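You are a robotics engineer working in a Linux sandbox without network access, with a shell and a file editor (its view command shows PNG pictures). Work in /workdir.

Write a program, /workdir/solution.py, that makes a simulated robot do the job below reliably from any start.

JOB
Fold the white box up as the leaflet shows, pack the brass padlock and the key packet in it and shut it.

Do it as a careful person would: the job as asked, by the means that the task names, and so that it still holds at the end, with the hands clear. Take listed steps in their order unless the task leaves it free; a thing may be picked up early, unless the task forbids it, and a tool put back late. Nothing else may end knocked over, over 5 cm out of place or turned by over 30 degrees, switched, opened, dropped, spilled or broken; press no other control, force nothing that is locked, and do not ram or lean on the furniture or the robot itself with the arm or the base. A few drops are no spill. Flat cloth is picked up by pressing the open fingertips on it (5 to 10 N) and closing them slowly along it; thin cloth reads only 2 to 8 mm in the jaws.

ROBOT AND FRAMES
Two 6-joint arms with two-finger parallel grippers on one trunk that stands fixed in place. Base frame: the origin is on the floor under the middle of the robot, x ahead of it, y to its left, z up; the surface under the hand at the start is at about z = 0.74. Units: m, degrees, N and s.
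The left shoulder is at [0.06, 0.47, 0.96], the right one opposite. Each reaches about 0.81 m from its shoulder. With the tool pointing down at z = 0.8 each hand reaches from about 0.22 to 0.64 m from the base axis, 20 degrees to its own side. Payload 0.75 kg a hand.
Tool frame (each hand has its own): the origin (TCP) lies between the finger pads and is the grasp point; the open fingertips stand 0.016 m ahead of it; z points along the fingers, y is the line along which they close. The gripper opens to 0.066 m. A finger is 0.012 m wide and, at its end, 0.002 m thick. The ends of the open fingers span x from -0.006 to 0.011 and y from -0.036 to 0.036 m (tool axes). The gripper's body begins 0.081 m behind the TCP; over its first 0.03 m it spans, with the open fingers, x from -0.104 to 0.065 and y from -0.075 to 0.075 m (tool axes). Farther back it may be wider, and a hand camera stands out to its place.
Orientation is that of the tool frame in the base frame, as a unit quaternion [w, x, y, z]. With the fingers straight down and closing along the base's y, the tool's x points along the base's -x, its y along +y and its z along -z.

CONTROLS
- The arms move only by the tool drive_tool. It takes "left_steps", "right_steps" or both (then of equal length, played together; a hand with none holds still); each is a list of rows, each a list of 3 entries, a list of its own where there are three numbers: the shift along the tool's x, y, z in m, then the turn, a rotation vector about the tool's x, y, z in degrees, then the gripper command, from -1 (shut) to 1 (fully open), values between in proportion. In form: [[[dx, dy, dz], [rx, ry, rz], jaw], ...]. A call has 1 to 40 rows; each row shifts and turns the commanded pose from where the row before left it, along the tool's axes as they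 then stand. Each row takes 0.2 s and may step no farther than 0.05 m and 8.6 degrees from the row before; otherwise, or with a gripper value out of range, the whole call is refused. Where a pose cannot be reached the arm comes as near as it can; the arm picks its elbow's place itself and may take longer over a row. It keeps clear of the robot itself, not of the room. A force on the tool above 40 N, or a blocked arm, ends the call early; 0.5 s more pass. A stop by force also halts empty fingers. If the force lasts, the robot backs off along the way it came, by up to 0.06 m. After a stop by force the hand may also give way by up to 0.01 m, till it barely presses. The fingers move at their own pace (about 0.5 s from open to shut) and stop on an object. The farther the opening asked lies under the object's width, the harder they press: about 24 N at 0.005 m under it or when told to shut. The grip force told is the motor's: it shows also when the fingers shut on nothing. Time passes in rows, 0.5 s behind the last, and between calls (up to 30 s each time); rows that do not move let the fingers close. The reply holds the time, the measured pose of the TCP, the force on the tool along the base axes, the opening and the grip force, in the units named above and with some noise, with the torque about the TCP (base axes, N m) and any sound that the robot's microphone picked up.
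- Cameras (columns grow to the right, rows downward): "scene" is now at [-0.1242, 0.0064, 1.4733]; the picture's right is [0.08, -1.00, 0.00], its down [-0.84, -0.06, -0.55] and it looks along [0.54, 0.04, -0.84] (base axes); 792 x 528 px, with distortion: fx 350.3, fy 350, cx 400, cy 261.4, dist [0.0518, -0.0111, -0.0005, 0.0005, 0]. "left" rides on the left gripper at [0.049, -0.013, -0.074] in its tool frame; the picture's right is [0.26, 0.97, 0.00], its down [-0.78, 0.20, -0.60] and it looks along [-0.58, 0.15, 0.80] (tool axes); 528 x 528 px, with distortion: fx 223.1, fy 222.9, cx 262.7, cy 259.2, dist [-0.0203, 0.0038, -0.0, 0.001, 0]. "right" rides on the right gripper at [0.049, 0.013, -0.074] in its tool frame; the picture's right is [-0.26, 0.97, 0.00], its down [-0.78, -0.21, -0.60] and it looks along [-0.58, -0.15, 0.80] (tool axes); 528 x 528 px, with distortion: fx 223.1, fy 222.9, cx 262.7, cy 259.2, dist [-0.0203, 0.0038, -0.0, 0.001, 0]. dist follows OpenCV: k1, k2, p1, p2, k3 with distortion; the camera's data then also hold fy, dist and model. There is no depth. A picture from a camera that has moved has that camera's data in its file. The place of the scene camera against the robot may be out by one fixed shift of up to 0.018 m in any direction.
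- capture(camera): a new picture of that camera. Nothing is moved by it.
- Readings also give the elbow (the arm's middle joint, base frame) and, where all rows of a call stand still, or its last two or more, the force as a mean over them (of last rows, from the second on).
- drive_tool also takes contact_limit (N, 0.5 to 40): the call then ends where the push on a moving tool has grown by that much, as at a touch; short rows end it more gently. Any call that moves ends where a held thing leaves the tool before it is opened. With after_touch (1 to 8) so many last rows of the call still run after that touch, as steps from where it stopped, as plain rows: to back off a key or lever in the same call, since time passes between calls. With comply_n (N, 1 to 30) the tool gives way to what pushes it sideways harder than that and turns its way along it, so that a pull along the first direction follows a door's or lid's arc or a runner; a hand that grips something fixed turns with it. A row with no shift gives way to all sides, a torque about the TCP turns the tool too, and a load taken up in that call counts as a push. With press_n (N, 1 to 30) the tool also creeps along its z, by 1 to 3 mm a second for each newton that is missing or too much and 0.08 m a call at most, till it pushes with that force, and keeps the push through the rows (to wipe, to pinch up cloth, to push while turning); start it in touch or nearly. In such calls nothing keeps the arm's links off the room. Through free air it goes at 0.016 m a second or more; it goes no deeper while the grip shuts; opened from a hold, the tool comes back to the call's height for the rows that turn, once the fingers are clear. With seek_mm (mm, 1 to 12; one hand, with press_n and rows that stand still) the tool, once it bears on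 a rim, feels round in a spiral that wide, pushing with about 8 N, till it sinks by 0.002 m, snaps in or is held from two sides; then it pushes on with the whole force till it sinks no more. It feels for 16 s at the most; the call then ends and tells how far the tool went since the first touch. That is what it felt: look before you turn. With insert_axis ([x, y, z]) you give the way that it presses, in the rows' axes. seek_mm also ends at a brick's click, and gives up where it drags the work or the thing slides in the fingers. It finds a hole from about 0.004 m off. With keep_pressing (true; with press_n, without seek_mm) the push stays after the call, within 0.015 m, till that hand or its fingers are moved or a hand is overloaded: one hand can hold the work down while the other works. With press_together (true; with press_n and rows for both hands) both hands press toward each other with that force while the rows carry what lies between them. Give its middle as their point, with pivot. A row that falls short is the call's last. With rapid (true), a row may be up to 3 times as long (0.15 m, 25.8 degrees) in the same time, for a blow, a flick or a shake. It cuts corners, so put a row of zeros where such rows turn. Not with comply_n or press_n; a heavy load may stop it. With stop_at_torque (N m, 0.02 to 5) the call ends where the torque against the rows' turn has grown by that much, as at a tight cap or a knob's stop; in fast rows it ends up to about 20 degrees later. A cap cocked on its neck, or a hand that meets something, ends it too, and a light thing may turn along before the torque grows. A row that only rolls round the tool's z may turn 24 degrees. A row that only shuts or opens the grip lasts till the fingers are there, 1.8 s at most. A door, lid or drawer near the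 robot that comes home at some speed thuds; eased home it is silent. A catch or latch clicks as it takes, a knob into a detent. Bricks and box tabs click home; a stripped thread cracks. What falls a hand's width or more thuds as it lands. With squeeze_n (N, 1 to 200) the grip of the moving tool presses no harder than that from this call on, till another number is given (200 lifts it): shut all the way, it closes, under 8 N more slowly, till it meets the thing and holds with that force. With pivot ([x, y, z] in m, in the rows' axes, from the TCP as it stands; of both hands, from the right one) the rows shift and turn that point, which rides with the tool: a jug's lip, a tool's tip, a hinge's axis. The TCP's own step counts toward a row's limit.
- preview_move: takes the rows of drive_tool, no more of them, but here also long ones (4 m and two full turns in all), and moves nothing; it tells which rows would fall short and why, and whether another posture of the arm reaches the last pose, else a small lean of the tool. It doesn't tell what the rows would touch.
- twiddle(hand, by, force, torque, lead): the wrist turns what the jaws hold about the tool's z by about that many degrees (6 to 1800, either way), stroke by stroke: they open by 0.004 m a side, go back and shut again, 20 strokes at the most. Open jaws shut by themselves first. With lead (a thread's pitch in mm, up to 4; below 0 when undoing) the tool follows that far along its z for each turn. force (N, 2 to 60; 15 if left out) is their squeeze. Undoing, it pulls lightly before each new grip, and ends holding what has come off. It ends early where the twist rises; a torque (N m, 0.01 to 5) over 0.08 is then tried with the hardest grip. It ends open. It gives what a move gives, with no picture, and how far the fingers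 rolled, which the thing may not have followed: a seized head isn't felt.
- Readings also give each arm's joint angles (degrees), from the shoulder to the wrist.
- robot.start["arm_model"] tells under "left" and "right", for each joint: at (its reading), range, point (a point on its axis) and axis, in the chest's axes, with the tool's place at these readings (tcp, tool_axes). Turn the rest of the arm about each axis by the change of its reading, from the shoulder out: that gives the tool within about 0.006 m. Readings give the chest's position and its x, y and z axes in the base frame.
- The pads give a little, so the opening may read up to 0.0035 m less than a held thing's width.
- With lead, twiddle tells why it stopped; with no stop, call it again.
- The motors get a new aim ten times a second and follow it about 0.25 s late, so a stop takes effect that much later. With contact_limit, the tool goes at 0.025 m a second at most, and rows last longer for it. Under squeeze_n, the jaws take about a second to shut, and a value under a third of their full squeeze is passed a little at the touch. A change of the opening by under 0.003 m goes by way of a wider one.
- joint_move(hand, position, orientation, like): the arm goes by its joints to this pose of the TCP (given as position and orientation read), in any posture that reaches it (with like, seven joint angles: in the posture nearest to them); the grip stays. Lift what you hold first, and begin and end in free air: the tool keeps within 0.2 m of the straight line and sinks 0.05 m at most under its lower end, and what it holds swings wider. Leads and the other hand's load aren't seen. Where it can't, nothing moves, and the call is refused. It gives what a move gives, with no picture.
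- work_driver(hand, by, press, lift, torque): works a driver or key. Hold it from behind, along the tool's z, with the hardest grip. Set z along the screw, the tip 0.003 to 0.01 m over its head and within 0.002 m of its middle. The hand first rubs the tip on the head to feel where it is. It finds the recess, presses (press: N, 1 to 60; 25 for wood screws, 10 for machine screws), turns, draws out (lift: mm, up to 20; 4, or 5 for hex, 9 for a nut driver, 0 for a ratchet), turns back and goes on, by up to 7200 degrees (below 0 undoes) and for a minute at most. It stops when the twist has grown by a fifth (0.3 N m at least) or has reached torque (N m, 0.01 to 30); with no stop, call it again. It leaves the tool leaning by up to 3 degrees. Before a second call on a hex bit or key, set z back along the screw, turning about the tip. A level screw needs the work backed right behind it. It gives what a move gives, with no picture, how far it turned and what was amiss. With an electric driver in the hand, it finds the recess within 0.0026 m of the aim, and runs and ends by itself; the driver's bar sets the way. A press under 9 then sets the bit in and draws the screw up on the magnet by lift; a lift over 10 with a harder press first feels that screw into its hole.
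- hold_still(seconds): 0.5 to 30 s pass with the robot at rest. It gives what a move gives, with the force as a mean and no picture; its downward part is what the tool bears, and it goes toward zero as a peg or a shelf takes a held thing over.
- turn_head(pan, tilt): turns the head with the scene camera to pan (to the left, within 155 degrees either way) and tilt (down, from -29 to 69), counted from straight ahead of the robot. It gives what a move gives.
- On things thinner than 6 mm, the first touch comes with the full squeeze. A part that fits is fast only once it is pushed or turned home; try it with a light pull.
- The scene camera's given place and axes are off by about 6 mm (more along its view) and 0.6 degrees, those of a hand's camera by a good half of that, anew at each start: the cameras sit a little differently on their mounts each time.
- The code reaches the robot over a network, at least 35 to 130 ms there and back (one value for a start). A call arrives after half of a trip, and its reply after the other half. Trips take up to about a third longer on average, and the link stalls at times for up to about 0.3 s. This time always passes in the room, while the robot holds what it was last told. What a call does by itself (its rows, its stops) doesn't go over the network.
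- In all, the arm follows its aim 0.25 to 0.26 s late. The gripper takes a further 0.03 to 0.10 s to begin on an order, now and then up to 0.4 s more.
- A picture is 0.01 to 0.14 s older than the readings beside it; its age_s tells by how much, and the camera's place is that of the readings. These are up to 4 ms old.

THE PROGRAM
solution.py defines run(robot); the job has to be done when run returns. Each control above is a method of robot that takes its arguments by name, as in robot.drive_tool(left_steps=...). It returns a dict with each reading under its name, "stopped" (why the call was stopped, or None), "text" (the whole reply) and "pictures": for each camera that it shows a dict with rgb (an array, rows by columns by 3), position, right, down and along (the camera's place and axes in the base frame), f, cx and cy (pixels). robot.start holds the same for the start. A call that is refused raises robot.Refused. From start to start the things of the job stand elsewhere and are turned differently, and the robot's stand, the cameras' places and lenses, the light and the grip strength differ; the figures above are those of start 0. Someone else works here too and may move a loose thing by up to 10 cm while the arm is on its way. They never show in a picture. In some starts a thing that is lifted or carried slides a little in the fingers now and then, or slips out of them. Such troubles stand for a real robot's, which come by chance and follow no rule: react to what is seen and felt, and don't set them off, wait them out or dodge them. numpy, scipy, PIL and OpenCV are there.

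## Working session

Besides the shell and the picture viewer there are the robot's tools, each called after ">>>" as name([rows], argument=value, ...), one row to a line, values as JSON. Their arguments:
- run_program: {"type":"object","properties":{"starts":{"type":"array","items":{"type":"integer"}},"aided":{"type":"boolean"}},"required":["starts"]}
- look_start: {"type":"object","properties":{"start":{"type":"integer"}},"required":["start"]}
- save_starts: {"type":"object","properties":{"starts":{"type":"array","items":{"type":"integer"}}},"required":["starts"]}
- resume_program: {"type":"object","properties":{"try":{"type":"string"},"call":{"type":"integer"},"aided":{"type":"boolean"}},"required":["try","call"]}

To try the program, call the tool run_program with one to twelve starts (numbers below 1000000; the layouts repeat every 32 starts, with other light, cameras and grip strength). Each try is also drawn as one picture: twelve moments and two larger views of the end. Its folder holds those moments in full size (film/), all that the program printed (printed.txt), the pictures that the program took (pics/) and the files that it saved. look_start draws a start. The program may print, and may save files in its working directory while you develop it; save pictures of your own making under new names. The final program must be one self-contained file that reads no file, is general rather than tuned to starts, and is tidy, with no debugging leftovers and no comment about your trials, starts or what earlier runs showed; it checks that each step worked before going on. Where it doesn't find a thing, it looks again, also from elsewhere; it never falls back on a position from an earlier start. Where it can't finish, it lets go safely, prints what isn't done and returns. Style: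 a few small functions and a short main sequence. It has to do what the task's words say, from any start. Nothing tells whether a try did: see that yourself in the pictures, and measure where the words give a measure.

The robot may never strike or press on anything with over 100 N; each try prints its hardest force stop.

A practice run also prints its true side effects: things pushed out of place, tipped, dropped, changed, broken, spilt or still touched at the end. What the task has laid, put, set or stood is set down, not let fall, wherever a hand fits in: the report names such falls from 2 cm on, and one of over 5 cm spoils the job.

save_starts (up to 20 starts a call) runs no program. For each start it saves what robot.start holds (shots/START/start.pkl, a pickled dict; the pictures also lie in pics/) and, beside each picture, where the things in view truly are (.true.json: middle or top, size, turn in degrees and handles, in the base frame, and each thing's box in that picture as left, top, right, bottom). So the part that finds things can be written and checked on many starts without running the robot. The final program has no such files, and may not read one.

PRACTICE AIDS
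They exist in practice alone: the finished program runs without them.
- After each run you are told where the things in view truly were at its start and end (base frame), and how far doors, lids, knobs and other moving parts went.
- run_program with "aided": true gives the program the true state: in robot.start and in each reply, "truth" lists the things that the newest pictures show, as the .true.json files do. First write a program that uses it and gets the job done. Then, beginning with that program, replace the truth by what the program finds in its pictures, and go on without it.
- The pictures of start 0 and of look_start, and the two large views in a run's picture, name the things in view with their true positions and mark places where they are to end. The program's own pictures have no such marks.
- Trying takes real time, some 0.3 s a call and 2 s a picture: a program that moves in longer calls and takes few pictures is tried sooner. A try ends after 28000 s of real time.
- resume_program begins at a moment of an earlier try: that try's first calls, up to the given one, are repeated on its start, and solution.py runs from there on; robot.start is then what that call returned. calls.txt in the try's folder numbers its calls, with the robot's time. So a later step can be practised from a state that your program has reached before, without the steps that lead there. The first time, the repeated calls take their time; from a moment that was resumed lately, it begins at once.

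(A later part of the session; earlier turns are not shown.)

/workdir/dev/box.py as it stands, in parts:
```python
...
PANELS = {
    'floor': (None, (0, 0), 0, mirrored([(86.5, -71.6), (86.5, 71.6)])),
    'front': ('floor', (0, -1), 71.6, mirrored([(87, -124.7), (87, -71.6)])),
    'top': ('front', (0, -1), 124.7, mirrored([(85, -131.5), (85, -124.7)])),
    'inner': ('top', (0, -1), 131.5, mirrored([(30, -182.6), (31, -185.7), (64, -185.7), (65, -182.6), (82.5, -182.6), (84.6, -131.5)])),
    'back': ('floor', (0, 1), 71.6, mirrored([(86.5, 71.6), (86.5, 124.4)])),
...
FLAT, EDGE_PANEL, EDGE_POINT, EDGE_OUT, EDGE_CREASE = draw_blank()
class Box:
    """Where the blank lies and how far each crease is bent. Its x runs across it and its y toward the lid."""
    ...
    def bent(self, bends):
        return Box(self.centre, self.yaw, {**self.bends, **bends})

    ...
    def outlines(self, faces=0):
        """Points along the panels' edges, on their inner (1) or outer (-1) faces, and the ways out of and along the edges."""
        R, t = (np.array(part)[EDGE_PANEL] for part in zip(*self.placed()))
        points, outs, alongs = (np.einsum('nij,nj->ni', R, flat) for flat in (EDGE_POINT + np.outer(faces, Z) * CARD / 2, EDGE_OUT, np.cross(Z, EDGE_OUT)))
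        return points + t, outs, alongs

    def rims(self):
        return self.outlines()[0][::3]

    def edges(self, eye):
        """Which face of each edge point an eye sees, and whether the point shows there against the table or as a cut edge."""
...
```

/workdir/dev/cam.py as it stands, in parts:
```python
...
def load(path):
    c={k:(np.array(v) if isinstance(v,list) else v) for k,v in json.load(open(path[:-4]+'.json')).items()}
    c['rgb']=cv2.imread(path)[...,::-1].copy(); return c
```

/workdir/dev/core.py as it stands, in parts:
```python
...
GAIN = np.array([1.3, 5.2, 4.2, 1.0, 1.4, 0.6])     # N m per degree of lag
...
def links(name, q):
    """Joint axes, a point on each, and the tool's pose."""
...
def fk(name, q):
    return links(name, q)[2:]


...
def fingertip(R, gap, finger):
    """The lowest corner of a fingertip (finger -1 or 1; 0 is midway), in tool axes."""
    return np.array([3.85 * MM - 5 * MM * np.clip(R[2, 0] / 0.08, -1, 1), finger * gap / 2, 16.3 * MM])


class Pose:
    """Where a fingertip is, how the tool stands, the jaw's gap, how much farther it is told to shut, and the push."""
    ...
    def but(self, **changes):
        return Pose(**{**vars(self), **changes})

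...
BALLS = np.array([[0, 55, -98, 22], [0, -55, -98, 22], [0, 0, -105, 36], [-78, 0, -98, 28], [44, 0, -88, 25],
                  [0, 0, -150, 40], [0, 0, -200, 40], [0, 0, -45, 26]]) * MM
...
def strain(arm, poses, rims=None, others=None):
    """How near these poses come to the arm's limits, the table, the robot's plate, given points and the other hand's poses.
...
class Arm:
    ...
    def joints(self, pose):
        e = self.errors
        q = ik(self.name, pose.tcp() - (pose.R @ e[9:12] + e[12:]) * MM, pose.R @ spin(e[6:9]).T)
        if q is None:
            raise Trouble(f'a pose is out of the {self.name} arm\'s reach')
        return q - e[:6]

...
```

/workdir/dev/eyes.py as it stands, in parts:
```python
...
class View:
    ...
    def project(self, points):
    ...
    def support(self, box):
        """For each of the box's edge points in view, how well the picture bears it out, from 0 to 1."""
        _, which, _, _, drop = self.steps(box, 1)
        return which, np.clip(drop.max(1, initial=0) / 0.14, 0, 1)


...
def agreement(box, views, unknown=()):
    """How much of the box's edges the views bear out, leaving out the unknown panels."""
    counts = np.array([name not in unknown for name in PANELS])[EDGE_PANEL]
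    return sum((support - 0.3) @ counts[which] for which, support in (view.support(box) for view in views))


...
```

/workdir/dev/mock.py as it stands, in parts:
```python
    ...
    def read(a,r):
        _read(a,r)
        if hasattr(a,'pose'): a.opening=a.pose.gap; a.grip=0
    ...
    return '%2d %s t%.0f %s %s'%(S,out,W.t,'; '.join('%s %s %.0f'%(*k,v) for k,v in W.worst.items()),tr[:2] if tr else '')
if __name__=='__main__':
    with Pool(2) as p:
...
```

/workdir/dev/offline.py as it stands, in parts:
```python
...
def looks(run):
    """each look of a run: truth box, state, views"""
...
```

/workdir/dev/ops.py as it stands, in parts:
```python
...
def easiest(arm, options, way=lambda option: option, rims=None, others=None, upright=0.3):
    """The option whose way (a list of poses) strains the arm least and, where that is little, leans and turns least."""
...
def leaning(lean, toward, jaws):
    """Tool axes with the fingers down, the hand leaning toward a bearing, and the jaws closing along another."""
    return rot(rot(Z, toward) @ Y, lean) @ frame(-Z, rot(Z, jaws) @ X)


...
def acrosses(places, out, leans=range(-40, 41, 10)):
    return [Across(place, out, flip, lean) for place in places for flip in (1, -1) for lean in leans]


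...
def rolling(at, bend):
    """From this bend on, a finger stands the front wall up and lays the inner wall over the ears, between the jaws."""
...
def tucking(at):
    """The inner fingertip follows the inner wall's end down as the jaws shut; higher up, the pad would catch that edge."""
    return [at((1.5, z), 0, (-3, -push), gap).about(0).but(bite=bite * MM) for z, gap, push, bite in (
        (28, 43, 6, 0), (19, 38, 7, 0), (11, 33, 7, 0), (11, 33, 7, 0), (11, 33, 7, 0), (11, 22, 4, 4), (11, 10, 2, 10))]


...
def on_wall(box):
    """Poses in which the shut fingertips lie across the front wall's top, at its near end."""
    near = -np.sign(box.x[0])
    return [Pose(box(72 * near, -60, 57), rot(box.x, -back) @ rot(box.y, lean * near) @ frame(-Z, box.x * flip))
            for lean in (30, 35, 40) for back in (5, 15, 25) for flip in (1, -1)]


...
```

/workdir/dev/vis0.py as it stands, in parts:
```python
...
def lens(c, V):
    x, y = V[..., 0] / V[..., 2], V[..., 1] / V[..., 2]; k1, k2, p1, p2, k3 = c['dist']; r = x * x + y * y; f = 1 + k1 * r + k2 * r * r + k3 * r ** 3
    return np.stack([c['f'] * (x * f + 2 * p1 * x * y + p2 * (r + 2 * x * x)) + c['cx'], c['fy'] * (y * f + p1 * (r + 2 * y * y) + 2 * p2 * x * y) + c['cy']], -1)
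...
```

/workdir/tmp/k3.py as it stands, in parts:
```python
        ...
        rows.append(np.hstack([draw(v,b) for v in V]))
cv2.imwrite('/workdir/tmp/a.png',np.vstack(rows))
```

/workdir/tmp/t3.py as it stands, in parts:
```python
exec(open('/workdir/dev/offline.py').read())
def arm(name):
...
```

```bash
cd /workdir && for s in 44 45 15 54; do echo == $s; sed -n '/^front/,$p' runs/094_start$s/log.txt | cut -c1-190 | grep -v "holds\|found\|grip"; done
```

```text
== 44
front
  off 0 1st(-2 T=17 I=17) 2nd(-5 T=22 I=22) T=24 I=37 [32. 41.] held - [32. 41.] F[-10.  20.   9.]
  creased t392 box 397 -29 178  T=9 I=16 l e[ 2 -1 -3] r[0 0 0] F[-7  4  5] g0.0/20
  over  F=89.5 T=21.7 I=33.8 l e[ 0 -6  2] r[-1  0  0] F[-6  8  7] g56.9/1
  ! 401.6 stopped in row 15 (left hand): the held thing left the tool; the commanded pose is now the measured one
  tight t403 box 398 -31 178 tilt4 F=89.2 T=72.9 I=99.4 l e[ 1 -6 12] r[-2 -1  0] F[ 15 -18  -8] g14.0/22
  tight t406 box 399 -33 177  F=90.0 T=70.1 I=110.0 l e[ 3 -4 16] r[-1 -1  0] F[-7  9 -5] g8.3/26
  rehome True r e[2 0 8] r[0 0 0] F[-3 -8  2] g0.0/19
  ! 418.2 heard: click, click
  slid t418 box 400 -35 178  F=90.4 T=93.3 I=87.2 l e[ 3 -6 16] r[-2 -1  0] F[ 8 -9 28] g8.3/25
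    F=90.4 T=93.3 I=87.2 r e[-1 -4 -7] r[ 0  1 -1] F[ 4  4 20] g0.0/19
  pressed t422 box 401 -34 179  F=89.8 T=94.7 I=85.8 r e[-1 -4 -7] r[ 0  1 -1] F[ 1  2 21] g0.0/20
  rehome True l e[-1  0 15] r[-1 -1  0] F[-10  12   0] g65.9/0
look#232 0.94 t430 box 401 -34 179  d[0 0] -0.2 rf=90(+6) F=90(+3) T=94(-54) I=85(-30) 
look#240 0.90 t444 box 388 117 180  d[-1 -1] -0.4 rf=90(+6) T=94(-54) I=85(-30) 
crease_flap flap
  off 2 1st(-2 flap=22) 2nd(-3 flap=36) flap=46 [30. 27.] held flap=49 [30. 27.] F[ -2. -10.  -4.]
look#253 0.89 t470 box 387 119 179  d[-1 -1] 0.4 rf=90(+6) T=94(-54) I=85(-30) flap=22(-0) 
raise_lid back
  up t484 box 388 119 179  B=78 lid=18 r e[-1 -2  4] r[0 0 0] F[ -9 -10   0] g0.0/19
look#263 0.73 t494 box 386 120 180  d[ 1 -1] -0.2 rf=90(+6) T=94(-53) I=85(-30) B=34(+0) lid=5(+1) 
look#271 0.77 t505 box 378 120 180  d[-1 -1] -0.0 rf=90(+6) T=94(-52) I=85(-29) 
crease_wing ('wing', -1)
  flat t513 box 378 109 180 tilt31 B=30 lid=1 l e[0 2 0] r[0 0 0] F[-6 10 20] g0.0/18
  off 1 1st(-1 lw=28) 2nd(-5 lw=36) lw=161 [-29.  11.] held lw=165 [-32.   9.] F[ 4. -0.  2.]
look#290 0.84 t553 box 378 119 180  d[-1 -1] -0.2 rf=90(+6) T=94(-51) I=85(-29) B=29(+1) lid=3(-0) lw=97(-1) 
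look#298 0.82 t563 box 402 118 179  d[-1  0] -0.2 rf=90(+6) T=94(-51) I=85(-29) 
crease_wing ('wing', 1)
  flat t572 box 402 108 179 tilt31 - l e[0 3 0] r[0 0 0] F[-2  3 21] g0.1/20
  rehome False r e[-1 -1 -6] r[0 0 0] F[2 2 3] g65.6/0
  off -0 1st(-2 rw=19) 2nd(-3 rw=35) rw=159 [-28.  10.] held - [-30.  11.] F[-4. -1.  5.]
look#318 0.83 t608 box 403 117 179  d[-1 -1] -0.2 rf=90(+6) T=94(-51) I=85(-29) rw=93(-3) 
look#326 0.84 t618 box 388 119 180  d[ 0 -1] -0.5 rf=90(+6) T=94(-50) I=85(-29) 
crease_flap flap
  flat t626 box 388 108 180 tilt31 - l e[0 2 0] r[0 0 0] F[-2  5 22] g0.0/20
  flap=116 [-13.  30.] held - [-13.  30.] F[ -3. -10.   4.]
look#340 0.79 t647 box 389 118 180  d[ 0 -1] -0.6 rf=90(+6) T=94(-50) I=85(-30) flap=62(+48) 
  rehome False l e[8 3 2] r[ 0 -1  0] F[12 -8 -3] g65.9/0
look#350 0.84 t660 box 388 33 180  d[-1  1] 0.1 rf=90(+6) T=94(-50) I=85(-30) flap=62(+48) 
look#364 0.83 t683 box 388 33 180  d[-1  1] 0.1 rf=90(+6) T=94(-49) I=85(-30) flap=62(+48) 
look#378 0.84 t705 box 388 33 180  d[-1  0] 0.1 rf=90(+6) T=94(-49) I=85(-31) flap=62(+48) 
shut
  over t718 box 388 33 180  B=90 lid=56 r e[-3  2  0] r[0 0 0] F[-5 -6  7] g65.8/1
  backed  lid=61 r e[-2  0 -1] r[0 0 0] F[-7 -9  6] g65.8/0
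  pushed t725 box 392 37 180  lid=56 flap=94 l e[ 1  6 -5] r[1 1 0] F[-9 13 -2] g0.0/19
  tucked t728 box 392 38 180  lid=72 flap=111 r e[ 0 -2  0] r[ 0  0 -1] F[ -6 -11  12] g65.9/1
  tucked  - r e[ 0 -2  0] r[ 0  0 -1] F[ -6 -11  12] g65.9/1
  tucked  - r e[ 0 -2  0] r[ 0  0 -1] F[ -6 -11  12] g65.9/1
  away t730 box 389 38 179  B=88 lid=84 flap=93 r e[ 0 -2  0] r[ 0  0 -1] F[ -6 -11  12] g65.9/1
  down  rb=91 lid=86 r e[-3 -3 -5] r[0 1 0] F[ -7 -11   4] g65.6/0
  pressed  lb=90 lid=94 flap=86 l e[ 0  0 -2] r[0 0 0] F[-2  0  4] g0.0/19
look#398 0.93 t748 box 389 38 179  d[-1  0] 0.5 rf=90(+6) T=94(-48) I=85(-30) B=88(-4) lid=94(+2) flap=85(-25) 
END t756 box 389 38 179  R=90 L=91 rf=90 lf=90 rb=90 lb=90 F=90 T=94 I=85 B=88 lid=94 rw=93 lw=96 flap=85
== 45
front
  off 1 1st(-1 T=16 I=17) 2nd(-1 T=18 I=20) T=22 I=33 [37. 42.] held - [37. 42.] F[-11.  19.   8.]
  creased t399 box 385 -24 177  T=7 I=14 l e[0 1 1] r[0 0 0] F[-6  3  5] g0.0/20
  over  F=90.4 T=19.4 I=29.9 l e[ 0 -4  5] r[-1  0  0] F[-6  7  6] g56.6/1
  tight  F=90.0 T=70.9 I=109.3 l e[0 1 3] r[0 0 0] F[ 5 -4 -4] g8.4/25
  ! 420.3 heard: click, click
  slid t420 box 379 -30 176  F=90.2 T=93.3 I=87.3 l e[-5 -5  2] r[-1  0 -1] F[ 3 -6 28] g8.5/26
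    F=90.2 T=93.3 I=87.3 r e[-1 -1 -2] r[0 0 0] F[ 1  2 24] g0.1/20
  pressed t424 box 381 -28 178  F=90.3 T=94.2 I=86.3 r e[-1 -1 -2] r[0 0 0] F[ 0 -3 22] g0.1/21
look#225 0.95 t430 box 381 -28 178  d[ 0 -1] 0.3 rf=90(+3) F=90(+1) T=94(-55) I=85(-31) r0.87
look#233 0.94 t444 box 386 116 179  d[-1 -2] 0.0 T=94(-55) I=85(-31) 
crease_flap flap
  rehome False l e[-4  2  4] r[0 0 0] F[-9 13  1] g0.1/21
  off 0 1st(-1 flap=17) 2nd(-2 flap=30) flap=44 [32. 27.] held flap=49 [32. 27.] F[-1. -8. -5.]
look#247 0.94 t472 box 384 121 178  d[-1 -1] 0.7 T=94(-55) I=85(-31) flap=22(-1) 
raise_lid back
  up t486 box 385 121 179  B=81 lid=14 r e[ 0 -2  6] r[1 0 0] F[ -7 -10   2] g0.0/21
look#257 0.89 t496 box 383 122 179  d[-1 -2] 0.1 T=94(-55) I=85(-31) B=34(-2) lid=2(+4) 
crease_wing ('wing', -1)
  flat t504 box 383 111 179 tilt30 B=30 lid=0 l e[ 1  1 -1] r[0 0 0] F[-3  8 21] g0.0/21
  off 0 1st(-1 lw=28) 2nd(-5 lw=40) lw=158 [-31.  13.] held lw=162 [-32.  11.] F[-2. -4.  6.]
look#276 0.87 t544 box 383 122 179  d[-1 -2] -0.1 T=94(-54) I=85(-31) B=31(-2) lw=95(-1) 
  rehome False r e[-6 -3 -1] r[0 0 0] F[-8 -4  0] g65.9/0
look#286 0.87 t556 box 450 116 179  d[-1 -1] 0.2 T=94(-54) I=85(-31) 
crease_wing ('wing', 1)
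  flat t564 box 450 105 179 tilt31 rb=90 l e[2 0 0] r[0 0 0] F[-1  1 20] g0.2/22
  off 0 1st(-1 rw=18) 2nd(-2 rw=28) rw=160 [-27.  11.] held - [-28.  11.] F[-9. -2.  6.]
look#305 0.86 t604 box 449 116 179  d[-2 -1] 0.7 T=94(-53) I=85(-31) rw=95(-1) 
look#313 0.88 t613 box 395 124 179  d[ 0 -2] 0.7 T=94(-53) I=86(-31) 
crease_flap flap
  flat t621 box 395 113 179 tilt30 - l e[1 1 0] r[0 0 0] F[-3  5 23] g0.1/20
  flap=115 [-14.  32.] held - [-14.  32.] F[-1. -9.  7.]
look#327 0.82 t642 box 396 124 179  d[-1 -1] 0.5 T=94(-52) I=86(-31) flap=62(+47) 
  rehome False l e[-2 -6  2] r[0 0 0] F[ 0 -1  4] g45.4/0
  rehome False l e[ 8 -2  1] r[0 0 0] F[10 -6 -3] g65.9/0
look#338 0.83 t655 box 394 30 179  d[0 0] 0.7 T=94(-52) I=86(-31) flap=62(+47) 
look#352 0.83 t678 box 394 30 179  d[-1  0] 0.8 T=94(-52) I=86(-31) flap=62(+47) 
look#366 0.83 t700 box 393 30 180  d[0 0] -0.1 T=94(-52) I=86(-32) flap=62(+47) 
shut
  over t713 box 393 30 180  B=90 lid=57 r e[-3  1  0] r[0 0 0] F[-6 -7  7] g66.0/0
  backed  lid=61 r e[-2  0 -1] r[0 0 0] F[-8 -8  7] g66.0/0
  pushed t720 box 398 35 179  lid=56 flap=97 l e[ 1  4 -4] r[1 0 0] F[-7 11  1] g0.2/19
  tucked  lb=90 B=87 lid=80 flap=106 r e[ 0 -5 -3] r[ 0  0 -1] F[ -6 -10  10] g66.0/0
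  tucked  - r e[ 0 -5 -3] r[ 0  0 -1] F[ -6 -10  10] g66.0/0
  tucked  - r e[ 0 -5 -3] r[ 0  0 -1] F[ -6 -10  10] g66.0/0
  away t725 box 396 35 179  lid=87 flap=91 r e[ 0 -5 -3] r[ 0  0 -1] F[ -6 -10  10] g66.0/0
  down  - r e[-5 -3 -5] r[0 0 0] F[-8 -8  3] g66.0/0
  pressed  lid=94 flap=86 l e[-3  1 -2] r[0 0 0] F[-5  4  3] g0.2/18
look#386 0.96 t743 box 396 35 179  d[0 0] 0.5 lb=90(+4) T=94(-50) I=86(-31) B=88(-2) lid=94(-0) flap=86(+0) 
END t750 box 396 35 179  R=90 L=90 rf=90 lf=90 rb=90 lb=90 F=90 T=94 I=86 B=88 lid=94 rw=94 lw=95 flap=86
== 15
front
  off -1 1st(-1 T=18 I=18) 2nd(-3 T=25 I=21) T=37 [32. 43.] held - [32. 43.] F[-12.  19.   8.]
  creased t397 box 386 -30 181  T=16 I=8 l e[0 0 2] r[0 0 0] F[-7  4  5] g0.0/22
  over t403 box 387 -29 181  F=87.1 T=33.9 I=18.1 l e[-1 -3  5] r[-1  0  0] F[-6  7  6] g56.4/1
  tight t408 box 387 -30 181  F=90.0 T=70.5 I=109.6 l e[-1 -1  2] r[0 0 0] F[ 10 -11  -3] g8.2/26
  ! 416.2 right hand out of reach, approached as far as the arm can: row 10 (row 10: the arm would meet the robot's body
  TROUBLE roll_front the arms were stopped: out of reach t416 box 383 -33 180  lf=90 F=90 T=81 I=100
look#246 0.96 t429 box 381 -28 190  d[0 0] 0.0 lf=90(+2) F=90(-2) T=93(-5) I=86(+6) 
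look#254 0.94 t444 box 382 114 179  d[0 0] 0.5 T=93(-6) I=86(+6) 
crease_flap flap
  off 2 1st(-2 flap=19) 2nd(-3 flap=31) flap=43 [31. 27.] held flap=46 [31. 27.] F[ -3. -10.  -4.]
look#267 0.95 t470 box 380 121 179  d[-1  0] 0.0 T=93(-6) I=86(+6) flap=21(-0) 
raise_lid back
  up t485 box 381 121 179  B=76 lid=22 flap=22 r e[0 1 4] r[0 0 0] F[ -8 -11   2] g0.3/25
look#277 0.83 t495 box 379 123 180  d[-1  0] -0.3 T=93(-6) I=86(+6) B=32(+1) lid=8(-2) 
crease_wing ('wing', -1)
  flat t503 box 380 111 179 tilt33 B=29 lid=4 l e[0 1 1] r[0 0 0] F[ 2 -1 18] g0.2/26
  off 3 1st(-1 lw=26) 2nd(-4 lw=34) lw=160 [-28.  12.] held lw=165 [-29.  10.] F[4. 2. 2.]
look#296 0.89 t543 box 380 123 179  d[-1  0] 0.4 T=93(-6) I=86(+5) B=28(+1) lid=5(-1) lw=97(-0) 
look#304 0.88 t553 box 402 116 179  d[-1  1] 0.1 T=93(-7) I=86(+5) 
crease_wing ('wing', 1)
  flat t560 box 402 104 179 tilt32 - l e[0 1 0] r[0 0 0] F[-6  9 20] g0.1/24
  off -1 1st(-1 rw=18) 2nd(-2 rw=29) rw=160 [-28.  11.] held - [-30.  11.] F[-6. -1.  5.]
look#323 0.88 t595 box 402 116 179  d[-1  1] 0.2 T=93(-7) I=86(+5) rw=94(-2) 
look#331 0.89 t605 box 387 114 179  d[-1  1] 0.5 T=93(-7) I=86(+5) 
crease_flap flap
  flat t612 box 387 102 179 tilt32 - l e[0 1 0] r[0 0 0] F[ 0  2 20] g0.0/26
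  flap=121 [-14.  29.] held - [-14.  29.] F[ -3. -11.   6.]
look#345 0.86 t633 box 387 113 179  d[-1  1] 0.6 T=93(-7) I=86(+5) flap=65(+46) 
look#353 0.84 t643 box 386 28 179  d[0 1] 0.5 T=93(-8) I=86(+5) flap=65(+46) 
look#367 0.84 t666 box 386 28 179  d[-1  1] 0.6 T=93(-8) flap=65(+46) 
look#381 0.84 t687 box 386 28 179  d[-1  1] 0.5 T=93(-8) flap=65(+46) 
shut
  over t700 box 386 28 179  B=90 lid=58 r e[-1  1 -1] r[0 0 0] F[-7 -8  6] g66.0/1
  backed  lid=62 r e[ 0 -1 -2] r[0 0 0] F[ -8 -10   5] g66.1/0
  pushed t707 box 389 33 179  lid=56 flap=98 l e[-1  3 -2] r[1 0 0] F[-8 10  0] g0.0/26
  tucked t709 box 390 33 179  B=88 lid=76 flap=109 r e[ 2 -3 -1] r[ 0  0 -1] F[ -8 -13  13] g65.9/0
  tucked  - r e[ 2 -3 -1] r[ 0  0 -1] F[ -8 -13  13] g65.9/0
  tucked  - r e[ 2 -3 -1] r[ 0  0 -1] F[ -8 -13  13] g65.9/0
  away t711 box 389 33 178  rb=91 lid=88 flap=91 r e[ 2 -3 -1] r[ 0  0 -1] F[ -8 -13  13] g65.9/0
  down  - r e[-3 -1 -5] r[0 1 0] F[ -8 -12   4] g65.8/0
  pressed t723 box 388 33 178  lb=90 lid=93 flap=87 l e[0 1 0] r[0 0 0] F[-1  1  2] g0.0/26
look#401 0.96 t730 box 388 33 178  d[0 2] 0.7 rb=90(+5) T=93(-8) B=88(-2) lid=93(+0) flap=87(-1) 
END t736 box 388 33 178  R=90 L=90 rf=90 lf=90 rb=90 lb=90 F=90 T=93 I=86 B=88 lid=93 rw=94 lw=97 flap=87
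== 54
front
  off 1 1st(-1 T=17 I=17) 2nd(-4 F=1.8 T=25.3 I=19.1) F=-0 T=42 [31. 41.] held - [31. 41.] F[-10.  17.   5.]
  creased t387 box 384 -23 181  T=19 I=7 l e[1 1 0] r[1 0 0] F[-6  2  5] g0.3/24
  over t392 box 384 -22 181  F=84.1 T=42.3 I=17.7 l e[ 2 -4  3] r[0 0 0] F[-6  6  6] g56.1/1
  ! 395.9 stopped in row 15 (left hand): the held thing left the tool; the commanded pose is now the measured one
  tight t397 box 387 -25 181 tilt4 F=89.4 T=71.3 I=102.8 l e[ 4 -5 11] r[-1 -1  0] F[ 14 -14  -8] g12.6/33
  tight t400 box 388 -26 180  F=90.0 T=69.9 I=110.2 l e[ 3 -3 14] r[-1 -1  0] F[  8 -10   1] g8.4/34
  rehome True r e[0 0 9] r[ 0 -1  0] F[ -3 -12   1] g0.1/26
  ! 410.8 heard: click, click
  slid t411 box 389 -28 181 tilt1 F=90.0 T=84.8 I=95.7 l e[ 4 -4 16] r[-2 -1  0] F[-4  4 27] g8.4/33
    F=90.0 T=84.8 I=95.7 r e[ 1 -1 -1] r[0 0 0] F[ 1  0 22] g0.1/25
  pressed t414 box 390 -27 182  F=90.1 T=94.5 I=85.4 r e[ 1 -2 -2] r[0 0 0] F[ 1  3 25] g0.1/26
  rehome True l e[-1  0 14] r[-1 -1  0] F[-10  10  -2] g66.0/0
look#236 0.94 t422 box 390 -27 182  d[0 0] 0.2 lf=90(+4) F=90(+1) T=94(-55) I=85(-30) 
look#244 0.97 t435 box 381 120 180  d[ 0 -1] 0.4 T=94(-55) I=85(-30) 
crease_flap flap
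  off 1 1st(-1 flap=16) 2nd(-1 flap=27) flap=38 [34. 25.] held flap=39 [34. 25.] F[ -3. -11.  -4.]
look#257 0.96 t461 box 378 127 180  d[ 0 -1] -0.2 T=94(-55) I=85(-30) flap=17(+1) 
raise_lid back
  up t475 box 379 127 181  B=30 lid=75 flap=24 r e[-1 -1  0] r[0 0 0] F[ -9 -12   0] g0.0/26
look#267 0.78 t485 box 377 129 181  d[0 0] -0.4 T=94(-54) I=85(-29) B=10(+4) lid=36(-5) flap=20(-1) 
raise_lid back
  up t498 box 378 127 181  B=24 lid=82 r e[-2  0  1] r[0 0 0] F[ -9 -11   0] g0.0/26
look#277 0.75 t508 box 376 129 181  d[ 0 -1] -0.1 T=94(-53) I=85(-29) lid=41(-3) 
raise_lid back
  up t522 box 377 128 181  B=23 lid=83 r e[-2 -1  2] r[0 0 0] F[ -8 -10   0] g0.0/26
look#287 0.77 t532 box 375 129 181  d[ 0 -1] -0.3 T=94(-53) I=85(-28) B=10(+8) lid=42(-9) 
raise_lid back
  up t545 box 376 128 181  B=22 lid=83 r e[-2  0  1] r[0 0 0] F[ -9 -11  -1] g0.1/26
look#297 0.79 t554 box 374 130 181  d[0 0] 0.4 T=94(-53) I=85(-28) 
raise_lid back
  up t568 box 375 129 181  B=22 lid=84 r e[-2 -1  1] r[0 0 0] F[ -8 -11   0] g0.0/26
look#307 0.73 t578 box 373 130 182  d[0 0] -0.4 T=94(-53) I=85(-28) B=10(+10) lid=44(-16) 
crease_wing ('wing', -1)
  flat t586 box 374 118 181 tilt30 rb=84 B=12 lid=17 l e[1 0 0] r[0 0 0] F[ 2 -1 22] g0.1/24
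  off -0 1st(-1 lw=27) 2nd(-5 lw=36) lw=162 [-31.  12.] held lw=165 [-32.  11.] F[ 0. -2.  6.]
look#326 0.59 t626 box 373 129 182  d[ 0 -1] -1.3 rb=84(+9) T=94(-53) I=85(-28) B=7(+13) lid=25(+4) lw=97(+11) 
look#330 0.70 t629 box 373 129 182  d[-1 -2] -1.0 rf=90(+13) T=94(-54) I=85(-25) B=7(+54) flap=20(-14) 
look#338 0.63 t655 box 395 122 179  d[-1 -1] -0.1 rf=90(+13) T=94(-54) I=85(-25) B=7(+53) flap=20(-14) 
crease_wing ('wing', 1)
  flat t665 box 395 113 179 tilt24 lid=17 l e[0 0 0] r[0 0 0] F[ 0  1 19] g0.1/23
  off -1 1st(-1 rw=19) 2nd(-2 rw=31) rw=158 [-26.  13.] held rw=161 [-28.  12.] F[-6. -4.  6.]
look#356 0.65 t703 box 395 121 179  d[ 0 -1] -0.3 rf=90(+13) T=94(-54) I=85(-25) B=7(+50) flap=20(-14) rw=94(-76) l1.14[ 0.8  0.5  0.   0.1 -2.  -0.7 -2.8  1.1  0.8]
crease_wing ('wing', 1)
  flat t712 box 395 115 179 tilt21 lid=13 l e[0 1 0] r[0 0 0] F[-2  4 19] g0.0/26
  rw=162 [-29.  12.] held - [-30.  12.] F[-8. -4.  5.]
  rehome False r e[ 0 -1  6] r[0 0 0] F[ 4  2 -1] g66.1/0
look#373 0.64 t740 box 396 120 179  d[0 0] -0.8 rf=90(+13) T=94(-54) I=85(-25) B=7(+49) lid=20(+1) flap=20(-14) rw=97(-79) l1.07[ 0.7  0.5  0.   0.1 -1.8 -3.2 -2.8  1.1  1. ]
crease_wing ('wing', 1)
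  flat t750 box 396 115 178 tilt20 lid=12 l e[1 2 0] r[0 0 0] F[-4  8 19] g0.2/26
  rw=164 [-29.  10.] held - [-31.  11.] F[-6. -3.  3.]
look#388 0.62 t775 box 397 120 178  d[ 0 -1] -0.6 rf=90(+13) T=94(-55) I=85(-26) B=6(+48) flap=20(-14) rw=98(-74) l1.06[ 0.7  0.5  0.   0.1 -1.7 -3.2 -2.8  1.1  1. ]
crease_wing ('wing', 1)
  flat t787 box 398 115 178 tilt19 lid=12 l e[1 2 0] r[0 0 0] F[-6 10 20] g0.0/25
  rw=164 [-29.  10.] held - [-30.  11.] F[-6. -4.  4.]
look#403 0.62 t814 box 399 119 177  d[-1 -1] -0.3 rf=90(+13) T=94(-55) I=85(-26) B=6(+48) flap=20(-14) rw=98(-77) l0.90[ 0.8  0.6  0.   0.1 -2.6 -0.7 -2.3  0.9  0.8]
crease_wing ('wing', 1)
  flat t825 box 399 115 177 tilt18 lid=11 l e[2 2 0] r[0 0 0] F[-5 10 19] g0.0/23
  rw=162 [-28.  11.] held - [-29.  11.] F[-8. -5.  4.]
look#418 0.61 t852 box 400 119 177  d[ 0 -1] -0.6 rf=90(+13) T=94(-55) I=85(-26) B=6(+48) flap=20(-14) rw=98(-77) l0.90[ 0.8  0.6  0.   0.1 -2.6 -0.7 -2.3  0.9  0.8]
FAILED the panel ('wing', 1) would not stay folded t852 box 400 119 177  R=91 L=91 rf=90 lf=90 rb=83 lb=92 F=90 T=94 I=85 B=6 lid=18 rw=98 lw=96 flap=20 
```

```bash
cd /workdir && cat dev/offline.py && sed -n '1,/^def follow/p' dev/eyes.py && grep -n "out of reach" runs/094_start15/calls.txt | cut -c1-400; sed -n '228,238p' runs/094_start15/calls.txt | cut -c1-300
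```

```text
import sys, glob, json, pickle, types
sys.path.insert(0, '/workdir')
src = ''.join(open('/workdir/dev/%s.py' % n).read() for n in ('core', 'box', 'eyes', 'ops', 'bench', 'job', 'dbg'))
exec(src)
def pic(path):
    J = json.load(open(path[:-4] + '.json')); J['rgb'] = cv2.imread(path)[..., ::-1]; return J
def looks(run):
    """each look of a run: truth box, state, views"""
    D = [d for d in pickle.load(open(f'/workdir/runs/{run}/data.pkl', 'rb')) if d['tag'] == 'look']
    fs = sorted(glob.glob(f'/workdir/runs/{run}/pics/*.png'))
    trip = [fs[i:i + 3] for i in range(3, len(fs) - 2) if [f.split('_')[-1] for f in fs[i:i + 3]] == ['scene.png', 'left.png', 'right.png'] and int(fs[i + 2].split('/')[-1][:3]) - int(fs[i].split('/')[-1][:3]) == 2]
    trip = trip[-len(D):]; D = D[-len(trip):]
    for d, t in zip(D, trip):
        def views(d=d, t=t):
            st = d['state']; out = [View(pic(t[0])).moved(*st['rest']['head'])]
            for name, f, (e, m), q in zip(('left', 'right'), t[1:], st['arms'], d['q']):
                a = Arm.__new__(Arm); a.name, a.errors, a.mount = name, e, m
                out.append(View(pic(f)).moved(*a.camera(q)))
            return out
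        TR.clear(); TR.update(d['truth'])
        yield d, true_box(), views


# ---------------------------------------------------------------- seeing

WOOD = np.array([0.72, 0.563, 0.4])     # the table's colour, as a share of the card's white
WEIGHT = {'white': 3, 'brass': 7, 'label': 5, 'blue': 5}     # how much each colour counts in finding a thing
FOUND = 0.45     # the least score of a thing that lies free on the table
CELL = 2 * MM


def grid(low, high, z=TABLE + CARD, cell=CELL):
    x, y = np.meshgrid(np.arange(low[0], high[0], cell), np.arange(low[1], high[1], cell), indexing='ij')
    return np.stack([x, y, np.full_like(x, z)], -1)


def sample(image, pixels, outside=0.0):
    return map_coordinates(image, [pixels[..., 1], pixels[..., 0]], order=1, cval=outside)


class View:
    """A picture, sorted into colours, and the place of its camera."""

    def __init__(self, picture):
        self.lens, self.place = picture, np.array(picture['position'])
        self.axes = np.column_stack([picture[k] for k in ('right', 'down', 'along')])
        rgb = gaussian_filter(np.float32(picture['rgb']) + 3, (0.7, 0.7, 0))
        pixels = self.project(grid((0.25, -0.45), (0.65, 0.3), cell=0.005)).reshape(-1, 2)
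        seen = np.stack([sample(rgb[..., i], pixels, 1) for i in range(3)], -1)
        wood = (np.abs(np.diff(np.log(seen / WOOD))) < 0.17).all(1) & (seen[:, 0] > 60)
        rgb *= WOOD / np.median(seen[wood], 0) if wood.sum() > 40 else 1 / 200
        red, yellow = np.moveaxis(-np.diff(np.log(rgb)), 2, 0)
        light = rgb.max(2)
        blue = (red + yellow < -0.3) & (rgb[..., 2] > 0.2)
        robot = cv2.morphologyEx(np.uint8((light < 0.36) & ~blue & (red + yellow < 0.4)), cv2.MORPH_OPEN, np.ones((4, 4)))
        self.shade, self.hidden = rgb[..., 2].copy(), np.float32(cv2.dilate(robot, np.ones((9, 9))))
        self.colours = {'white': (np.abs(red + yellow) < 0.28) & (light > 0.4), 'brass': (yellow > 0.5) & (light > 0.3),
                        'label': np.clip((rgb[..., 2] - 0.45) / 0.25, 0, 1) * (np.abs(red + yellow) < 0.35),
                        'blue': np.clip((0.7 - rgb[..., 0]) / 0.25, 0, 1) * np.clip((0.3 - red - yellow) / 0.35, 0, 1),
                        'wood': (np.abs(red - 0.245) < 0.08) & (np.abs(yellow - 0.34) < 0.12) & (light > 0.4)}

    def moved(self, place, axes):
        other = copy.copy(self)
        other.place, other.axes = place, axes
        return other

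    def nudged(self, by):
        """The view from a camera that is shifted (mm) and turned (degrees)."""
        return self.moved(self.place + by[:3] * MM, spin(by[3:]) @ self.axes)

    def project(self, points):
        v, lens = (points - self.place) @ self.axes, self.lens
        x, y = (np.clip(v[..., i] / np.maximum(v[..., 2], 0.001), -1.8, 1.8) for i in (0, 1))
        k1, k2, p1, p2, k3 = lens['dist']
        r = x * x + y * y
        bulge = 1 + k1 * r + k2 * r ** 2 + k3 * r ** 3
        return np.stack([lens['f'] * (x * bulge + 2 * p1 * x * y + p2 * (r + 2 * x * x)) + lens['cx'],
                         lens['fy'] * (y * bulge + 2 * p2 * x * y + p1 * (r + 2 * y * y)) + lens['cy']], -1)

    def colour(self, name, points, unknown=0.0):
        pixels = self.project(points)
        return np.float32(np.where(sample(self.hidden, pixels, 1) > 0, unknown, sample(np.float32(self.colours[name]), pixels)))

    def search(self, shape, around, span, yaws):
        """The best score (1 at most), place and yaw of a shape on the table. shape(place, yaw) gives convex solids by colour."""
        around = np.array([around[0], around[1], TABLE])
        half = max(np.linalg.norm(solid - around, axis=1).max() for solids in shape(around, 0).values() for solid in solids)
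        cells, level, rim, unknown = (int((half + 0.06) / CELL), CARD, 21, 0.5) if half > 0.1 else (int((1.5 * half + 0.012) / CELL), 17 * MM, 9, 0)
        points = grid(around[:2] - span - cells * CELL, around[:2] + span + cells * CELL, TABLE + level)
        maps = {name: self.colour(name, points, unknown) * WEIGHT[name] for name in shape(around, 0)}
        best = -1, around, 0
        for yaw in yaws:
            score, covered = 0, 0
            for name, solids in shape(around, yaw).items():
                mask = np.zeros((2 * cells + 1,) * 2, np.uint8)
                for solid in solids:
                    feet = self.place + (solid - self.place) * (self.place[2] - TABLE - level) / np.maximum(self.place[2] - solid[:, 2:], 0.01)
                    cv2.fillConvexPoly(mask, cv2.convexHull(np.int32(((feet - around)[:, 1::-1] / CELL + cells) * 16)), 1, shift=4)
                mask, covered = mask & ~np.uint8(covered), mask | covered
                ring = cv2.dilate(mask, np.ones((rim, rim))) - mask
                score += cv2.matchTemplate(maps[name], np.float32(mask / max(1, mask.sum()) - ring / max(1, ring.sum())), cv2.TM_CCORR)
            i, j = np.unravel_index(score.argmax(), score.shape)
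            best = max(best, (score[i, j] / sum(map(WEIGHT.get, maps)), points[i + cells, j + cells] - Z * level, yaw), key=lambda found: found[0])
        return best

    def steps(self, box, reach):
        """For the box's edges in view: which they are, their pixels, the way out across them, and how the light drops along it."""
        faces, chosen = box.edges(self.place)
        points, outs, alongs = (part[chosen] for part in box.outlines(faces))
        pixels = self.project(points)
        across = (self.project(points + alongs * 0.1 * MM) - pixels)[:, ::-1] * (1, -1)
        across *= np.sign(((self.project(points + outs * 0.1 * MM) - pixels) * across).sum(1))[:, None] / (np.linalg.norm(across, axis=1)[:, None] + 1e-9)
        clear = sample(self.hidden, pixels, 1) + sample(self.hidden, pixels + 4 * across, 1) + sample(self.hidden, pixels - 4 * across, 1) == 0
        pixels, across = pixels[clear], across[clear]
        line = pixels[:, None] + np.arange(-reach, reach + 0.1, 0.25)[:, None] * across[:, None]
        inside, outside = (sample(self.shade, line + by * across[:, None]) for by in (-0.7, 0.7))
        drop = (inside - outside) / (inside.max(1, keepdims=True) + 0.1)
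        return faces, np.flatnonzero(chosen)[clear], line, across, drop * (sample(self.hidden, line, 1) == 0)

    def support(self, box):
        """For each of the box's edge points in view, how well the picture bears it out, from 0 to 1."""
        _, which, _, _, drop = self.steps(box, 1)
        return which, np.clip(drop.max(1, initial=0) / 0.14, 0, 1)


def fit(scene, spread, reaches):
    """scene(x) gives a box and views of it. Find the x, of about this spread, that lays its edges on those in the pictures."""
    x, spread = np.zeros(len(spread)), np.array(spread, float)
    for reach in reaches:
        box, views = scene(x)
        found = []
        for view in views:
            faces, which, line, across, drop = view.steps(box, reach)
            best = (drop * np.hanning(line.shape[1] * 2 + 1)[line.shape[1] // 2 + 1:][:line.shape[1]]).argmax(1)
            best = np.arange(len(best)), best
            good = drop[best] > 0.05
            found.append((faces, which[good], line[best][good], across[good]))

        def misses(x):
            box, views = scene(x)
            return np.concatenate([((view.project(box.outlines(faces)[0][which]) - edge) * across).sum(1)
                                   for view, (faces, which, edge, across) in zip(views, found)])
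        miss, step = misses(x), np.zeros(len(x))
        slopes = np.column_stack([(misses(x + change) - miss) * 100 for change in np.diag(spread) / 100])
        for _ in range(5):
            weighted = slopes.T / (1 + ((miss + slopes @ step) / max(0.6, reach / 4)) ** 2)
            step = -np.linalg.solve(weighted @ slopes + np.eye(len(x)), weighted @ miss + x / spread)
        x = x + step * spread
    return x


class Fingers:
    """The outline of the open fingers in tool axes, which a picture is fitted to in the way of a box's."""

    def __init__(self, gap):
        rows = []
        for s in (1, -1):
            back, front = np.array([-1.2, gap * 500, 16.1]), np.array([8.9, gap * 500 + 0.2, 16.5])
            for a, b, inward in ((back + (-8.8, 2.3, -25), back, X), (back, front, -Z), (front, front + (4.3, 7.6, -20), -Y)):
                rows += [np.array([(a + (b - a) * t) * MM, inward, unit(b - a)]) * (1, s, 1) for t in np.linspace(0.15, 0.85, 10)]
        self.parts = np.moveaxis(rows, 1, 0)

    def edges(self, eye):
        return 0, np.full(len(self.parts[0]), True)

    def outlines(self, faces):
        return self.parts


def block(place, yaw, xs, ys, zs):
    return place + np.array(list(itertools.product(xs, ys, zs))) @ rot(Z, yaw).T * MM


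def padlock(place, yaw):
    return {'brass': [block(place, yaw, (-20, 20), (-16, 16), (0, 17))], 'white': [block(place, yaw, (-14, 14), (20, 46), (6, 11))]}


def packet(place, yaw):
    return {'label': [block(place, yaw, (-17, 17), (-29, 29), (17,))], 'blue': [block(place, yaw, (-22, 22), (-35, 35), (0, 17))]}


def card(bends):
    return lambda place, yaw: {'white': Box(place, yaw, bends).panels()}


def find_blank(view):
    """The flat blank anywhere on the table, and the share of its edges that the picture bears out."""
    found = []
    for turn in (0, 180):
        _, place, yaw = view.search(card({}), (0.43, -0.08), np.array([0.2, 0.28]), range(turn - 90, turn + 90, 4))
        box = Box(place, yaw)
        x = fit(lambda x: (box.moved(x), [view.nudged(x[3:])]), (20, 20, 3, 1, 1, 15, 0.7, 0.7, 0.1), (8, 6, 4, 3, 2))
        found.append((view.nudged(x[3:]).support(box.moved(x))[1].mean(), box.moved(x)))
    return max(found, key=lambda pair: pair[0])


def agreement(box, views, unknown=()):
    """How much of the box's edges the views bear out, leaving out the unknown panels."""
    counts = np.array([name not in unknown for name in PANELS])[EDGE_PANEL]
    return sum((support - 0.3) @ counts[which] for which, support in (view.support(box) for view in views))


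def settle(box, views, reaches, loose):
    """The box with its place and bends fitted to the views. The loose bends may change much."""
    def scene(x):
        return box.moved(x).bent({name: box.bends[name] + by for name, by in zip(names, x[3:])}), views
    names = list(PANELS)[1:]
    return scene(fit(scene, [10, 10, 3] + [4 if name in loose else 0.5 for name in names], reaches))[0]


def follow(box, views, loose):
228 392.1 s drive_tool
229 395.9 s drive_tool
230 397.2 s drive_tool
231 403.0 s drive_tool
232 407.8 s drive_tool
233 411.2 s drive_tool
234 412.2 s drive_tool
235 413.6 s drive_tool
236 416.2 s drive_tool
237 419.5 s drive_tool
238 422.1 s drive_tool
```

```bash
cd /workdir && grep -h "out of reach" runs/094_start15/log.txt runs/094_start15/printed.txt | cut -c1-400; cat > tmp/o1.py <<'EOF'
exec(open('/workdir/dev/offline.py').read())
def overlay(views, boxes, name, size=500):
    tiles=[]
    for v in views:
        im=np.ascontiguousarray(v.lens['rgb'][...,::-1]); S=3
        im=cv2.resize(im,None,fx=S,fy=S,interpolation=cv2.INTER_CUBIC)
        for b,c in zip(boxes,((0,200,0),(0,0,255))):
            f,ch=b.edges(v.place)
            for p in v.project(b.outlines(f)[0][ch]): cv2.circle(im,tuple(np.int32((p+.5)*S)),2,c,-1)
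        p=v.project(boxes[0].rims())*S; lo=np.maximum(p.min(0)-30,0).astype(int); hi=(p.max(0)+30).astype(int)
        im=im[lo[1]:hi[1],lo[0]:hi[0]]; k=size/max(im.shape[:2]); im=cv2.resize(im,None,fx=k,fy=k,interpolation=cv2.INTER_AREA)
        t=np.zeros((size,size,3),np.uint8); t[:im.shape[0],:im.shape[1]]=im[:size,:size]; tiles.append(t)
    cv2.imwrite(name,np.hstack(tiles))
if __name__=='__main__':
  for d,tb,views in looks(sys.argv[1]):
    if d['n']==int(sys.argv[2]):
        vs=views(); est=Box(*d['state']['box']); t=Box(est.centre,est.yaw,tb.bends)
        overlay(vs,[t,t.bent({'flap':110})],'/workdir/tmp/a.png')
        for f in range(40,120,6): 
            b=t.bent({'flap':f}); i=list(PANELS).index('flap')
            print(f,round(agreement(b,vs),1),[(int((EDGE_PANEL[w]==i).sum()),round(float(s[EDGE_PANEL[w]==i].sum()))) for w,s in (v.support(b) for v in vs)])
EOF
python3 tmp/o1.py 094_start44 340
```

```text
  ! 416.2 right hand out of reach, approached as far as the arm can: row 10 (row 10: the arm would meet the robot's body
  TROUBLE roll_front the arms were stopped: out of reach t416 box 383 -33 180  lf=90 F=90 T=81 I=100
40 355.6 [(43, 5), (44, 4), (48, 39)]
46 362.8 [(44, 7), (44, 4), (48, 41)]
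52 377.0 [(44, 15), (44, 4), (48, 42)]
58 403.9 [(44, 40), (44, 4), (49, 45)]
64 394.0 [(0, 0), (44, 4), (49, 47)]
70 376.9 [(0, 0), (44, 4), (48, 47)]
76 412.6 [(51, 34), (44, 4), (48, 46)]
82 409.8 [(54, 33), (44, 5), (48, 44)]
88 409.1 [(53, 33), (44, 5), (48, 43)]
94 410.7 [(51, 34), (44, 5), (46, 41)]
100 413.2 [(50, 36), (44, 6), (42, 38)]
106 415.7 [(49, 38), (43, 5), (40, 36)]
112 415.1 [(48, 38), (39, 3), (38, 34)]
118 412.9 [(45, 36), (34, 1), (37, 30)]
```

View /workdir/tmp/a.png

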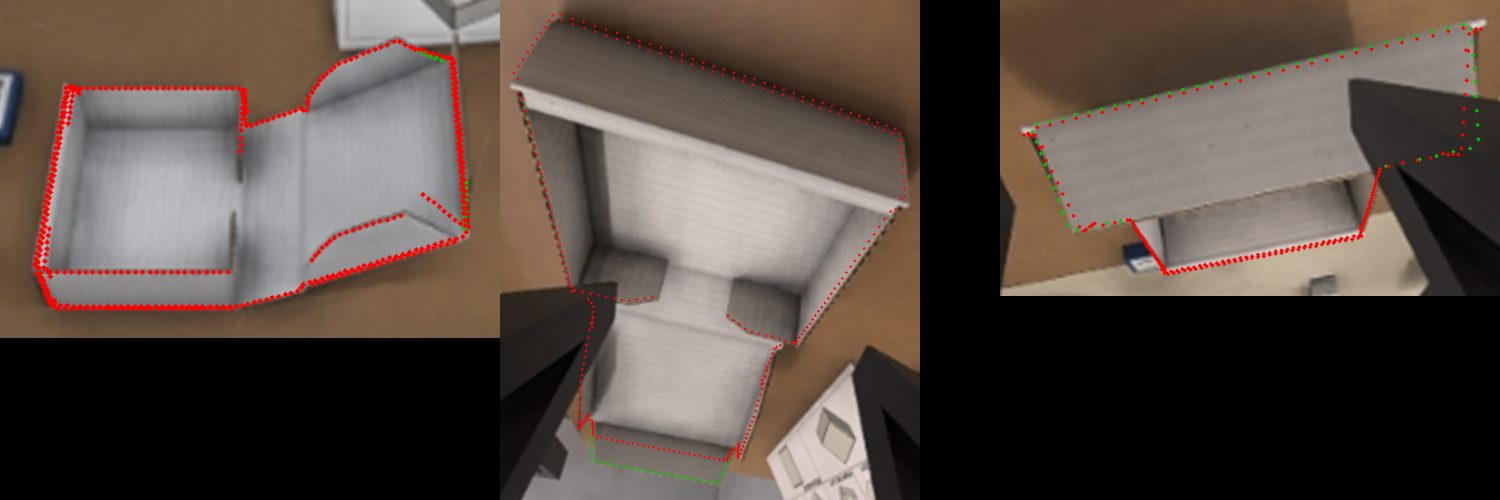

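```bash
cd /workdir && grep -l "robot's body" runs/0[789]*/log.txt; cat > tmp/o2.py <<'EOF'
exec(open('/workdir/dev/offline.py').read())
for run in ('094_start44','094_start45','094_start15','094_start54'):
    D=[d for d in pickle.load(open(f'/workdir/runs/{run}/data.pkl','rb')) if d['tag']=='look']
    d=[d for d in D if d['state']['box'][2]['front']<50][-1]; st=d['state']; box=Box(*st['box'])
    arms=[]
    for name,(e,m) in zip(('left','right'),st['arms']):
        a=Arm.__new__(Arm); a.name,a.errors,a.mount,a.leaflet,a.unreached=name,e,m,None,[]; a.pose=Pose(box(0,40),leaning(35,-130,0)); arms.append(a)
    l,r=arms
    at=easiest(l, acrosses([box(0, -71.6, 1.5)], -box.y, (-10, 0, 10)), lambda at: rolling(at, 0) + tucking(at), others=on_wall(box)[-1:])
    tight=tucking(at)[-1]
    print(run, box.centre.round(3), round(box.yaw), 'front flip', at.flip, tight.R[:,0].round(2), tight.R[:,2].round(2))
    for k,top in enumerate(on_wall(box)):
        s=strain(r,[top.but(push=-24*Z)],None,[tight])
        if s<0.95:
            q=r.joints(top); axes,points,p,R=links('right',q); tip=p+R@fingertip(R,0,0)
            out=[]
            for push in (15,20,24):
                p,R=fk('right',q+np.array([0,-.7,-.3,0,0,0])+np.cross(axes,tip-points)@(-push*Z)/GAIN); c=p+BALLS[:,:3]@R.T
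                g=np.maximum(c[:,0]-.175,c[:,2]-.845)-BALLS[:,3]; out.append((int(g.argmin()),round(g.min()*1000),(c[g.argmin()]*1000).round().tolist()))
            print('  ',(30,35,40)[k//6],(5,15,25)[k//2%3],k%2,round(s,2),strain.parts[4:],out[1])
EOF
python3 tmp/o2.py
```

```text
runs/082_start18/log.txt
runs/083_start42/log.txt
runs/094_start15/log.txt
094_start44 [ 0.4 -0.   0.7] 178 front flip -1 [-1.  0.  0.] [ 0.  0. -1.]
   30 15 0 0.94 [0.4 0.9] (0, 14, [211.0, 25.0, 849.0])
   30 15 1 0.89 [0.4 0.9] (1, 13, [210.0, 16.0, 846.0])
   30 25 0 0.88 [0.5 0.9] (0, 13, [210.0, 11.0, 847.0])
   30 25 1 0.82 [0.5 0.8] (1, 12, [209.0, 3.0, 843.0])
   35 5 0 0.87 [0.7 0.9] (0, 8, [205.0, 40.0, 840.0])
   35 5 1 0.92 [0.7 0.8] (1, 8, [205.0, 31.0, 839.0])
   35 15 0 0.84 [0.7 0.8] (0, 8, [205.0, 28.0, 840.0])
   35 15 1 0.8 [0.7 0.8] (1, 7, [204.0, 19.0, 838.0])
   35 25 0 0.8 [0.7 0.8] (0, 6, [203.0, 16.0, 838.0])
   35 25 1 0.74 [0.7 0.7] (1, 6, [203.0, 8.0, 835.0])
   40 5 0 0.91 [0.9 0.8] (0, 3, [200.0, 41.0, 830.0])
   40 5 1 0.92 [0.9 0.8] (1, 2, [199.0, 32.0, 829.0])
094_start45 [ 0.4 -0.   0.7] 177 front flip -1 [-1.   0.1  0. ] [ 0.  0. -1.]
   30 15 0 0.94 [0.7 0.9] (0, 12, [209.0, 27.0, 850.0])
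   30 15 1 0.89 [0.7 0.9] (1, 11, [208.0, 18.0, 847.0])
   30 25 0 0.88 [0.8 0.9] (0, 12, [209.0, 14.0, 848.0])
   30 25 1 0.82 [0.8 0.8] (1, 11, [208.0, 5.0, 843.0])
   35 5 0 0.87 [0.9 0.9] (0, 5, [202.0, 42.0, 842.0])
   35 5 1 0.88 [0.9 0.8] (1, 4, [201.0, 32.0, 840.0])
   35 15 0 0.87 [0.9 0.8] (0, 6, [203.0, 30.0, 841.0])
   35 15 1 0.88 [0.9 0.8] (1, 5, [202.0, 21.0, 838.0])
   35 25 0 0.92 [0.9 0.8] (0, 6, [203.0, 18.0, 840.0])
094_start15 [ 0.4 -0.   0.7] 181 front flip -1 [-1. -0.  0.] [ 0.  0. -1.]
   30 15 0 0.94 [0.7 0.9] (0, 4, [201.0, 15.0, 848.0])
   30 15 1 0.89 [0.7 0.9] (1, 4, [201.0, 7.0, 846.0])
   30 25 0 0.88 [0.7 0.9] (0, 4, [201.0, 2.0, 845.0])
   30 25 1 0.82 [0.7 0.8] (1, 4, [201.0, -5.0, 842.0])
   35 5 0 0.87 [0.9 0.9] (0, -2, [195.0, 30.0, 839.0])
   35 5 1 0.93 [0.9 0.8] (1, -2, [195.0, 21.0, 839.0])
   35 15 0 0.86 [0.9 0.8] (0, -2, [195.0, 18.0, 839.0])
   35 15 1 0.85 [0.8 0.8] (1, -2, [195.0, 10.0, 837.0])
   35 25 0 0.91 [0.9 0.8] (0, -2, [195.0, 7.0, 837.0])
   35 25 1 0.9 [0.9 0.7] (1, -2, [195.0, -0.0, 834.0])
094_start54 [ 0.4 -0.   0.7] 181 front flip -1 [-1. -0.  0.] [ 0.  0. -1.]
   30 15 0 0.94 [0.7 0.9] (0, 13, [210.0, 9.0, 850.0])
   30 15 1 0.89 [0.7 0.9] (1, 14, [211.0, 1.0, 848.0])
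   30 25 0 0.88 [0.7 0.9] (0, 16, [213.0, -4.0, 847.0])
   30 25 1 0.82 [0.7 0.8] (1, 16, [213.0, -12.0, 844.0])
   35 5 0 0.87 [0.8 0.9] (0, 5, [202.0, 23.0, 842.0])
   35 5 1 0.93 [0.8 0.8] (1, 6, [203.0, 15.0, 842.0])
   35 15 0 0.84 [0.8 0.8] (0, 7, [204.0, 11.0, 841.0])
   35 15 1 0.82 [0.8 0.8] (1, 8, [205.0, 3.0, 839.0])
   35 25 0 0.87 [0.9 0.8] (0, 10, [207.0, -0.0, 839.0])
   35 25 1 0.87 [0.9 0.7] (1, 11, [208.0, -7.0, 836.0])
   40 5 1 0.95 [0.9 0.8] (1, 1, [198.0, 15.0, 831.0])
```

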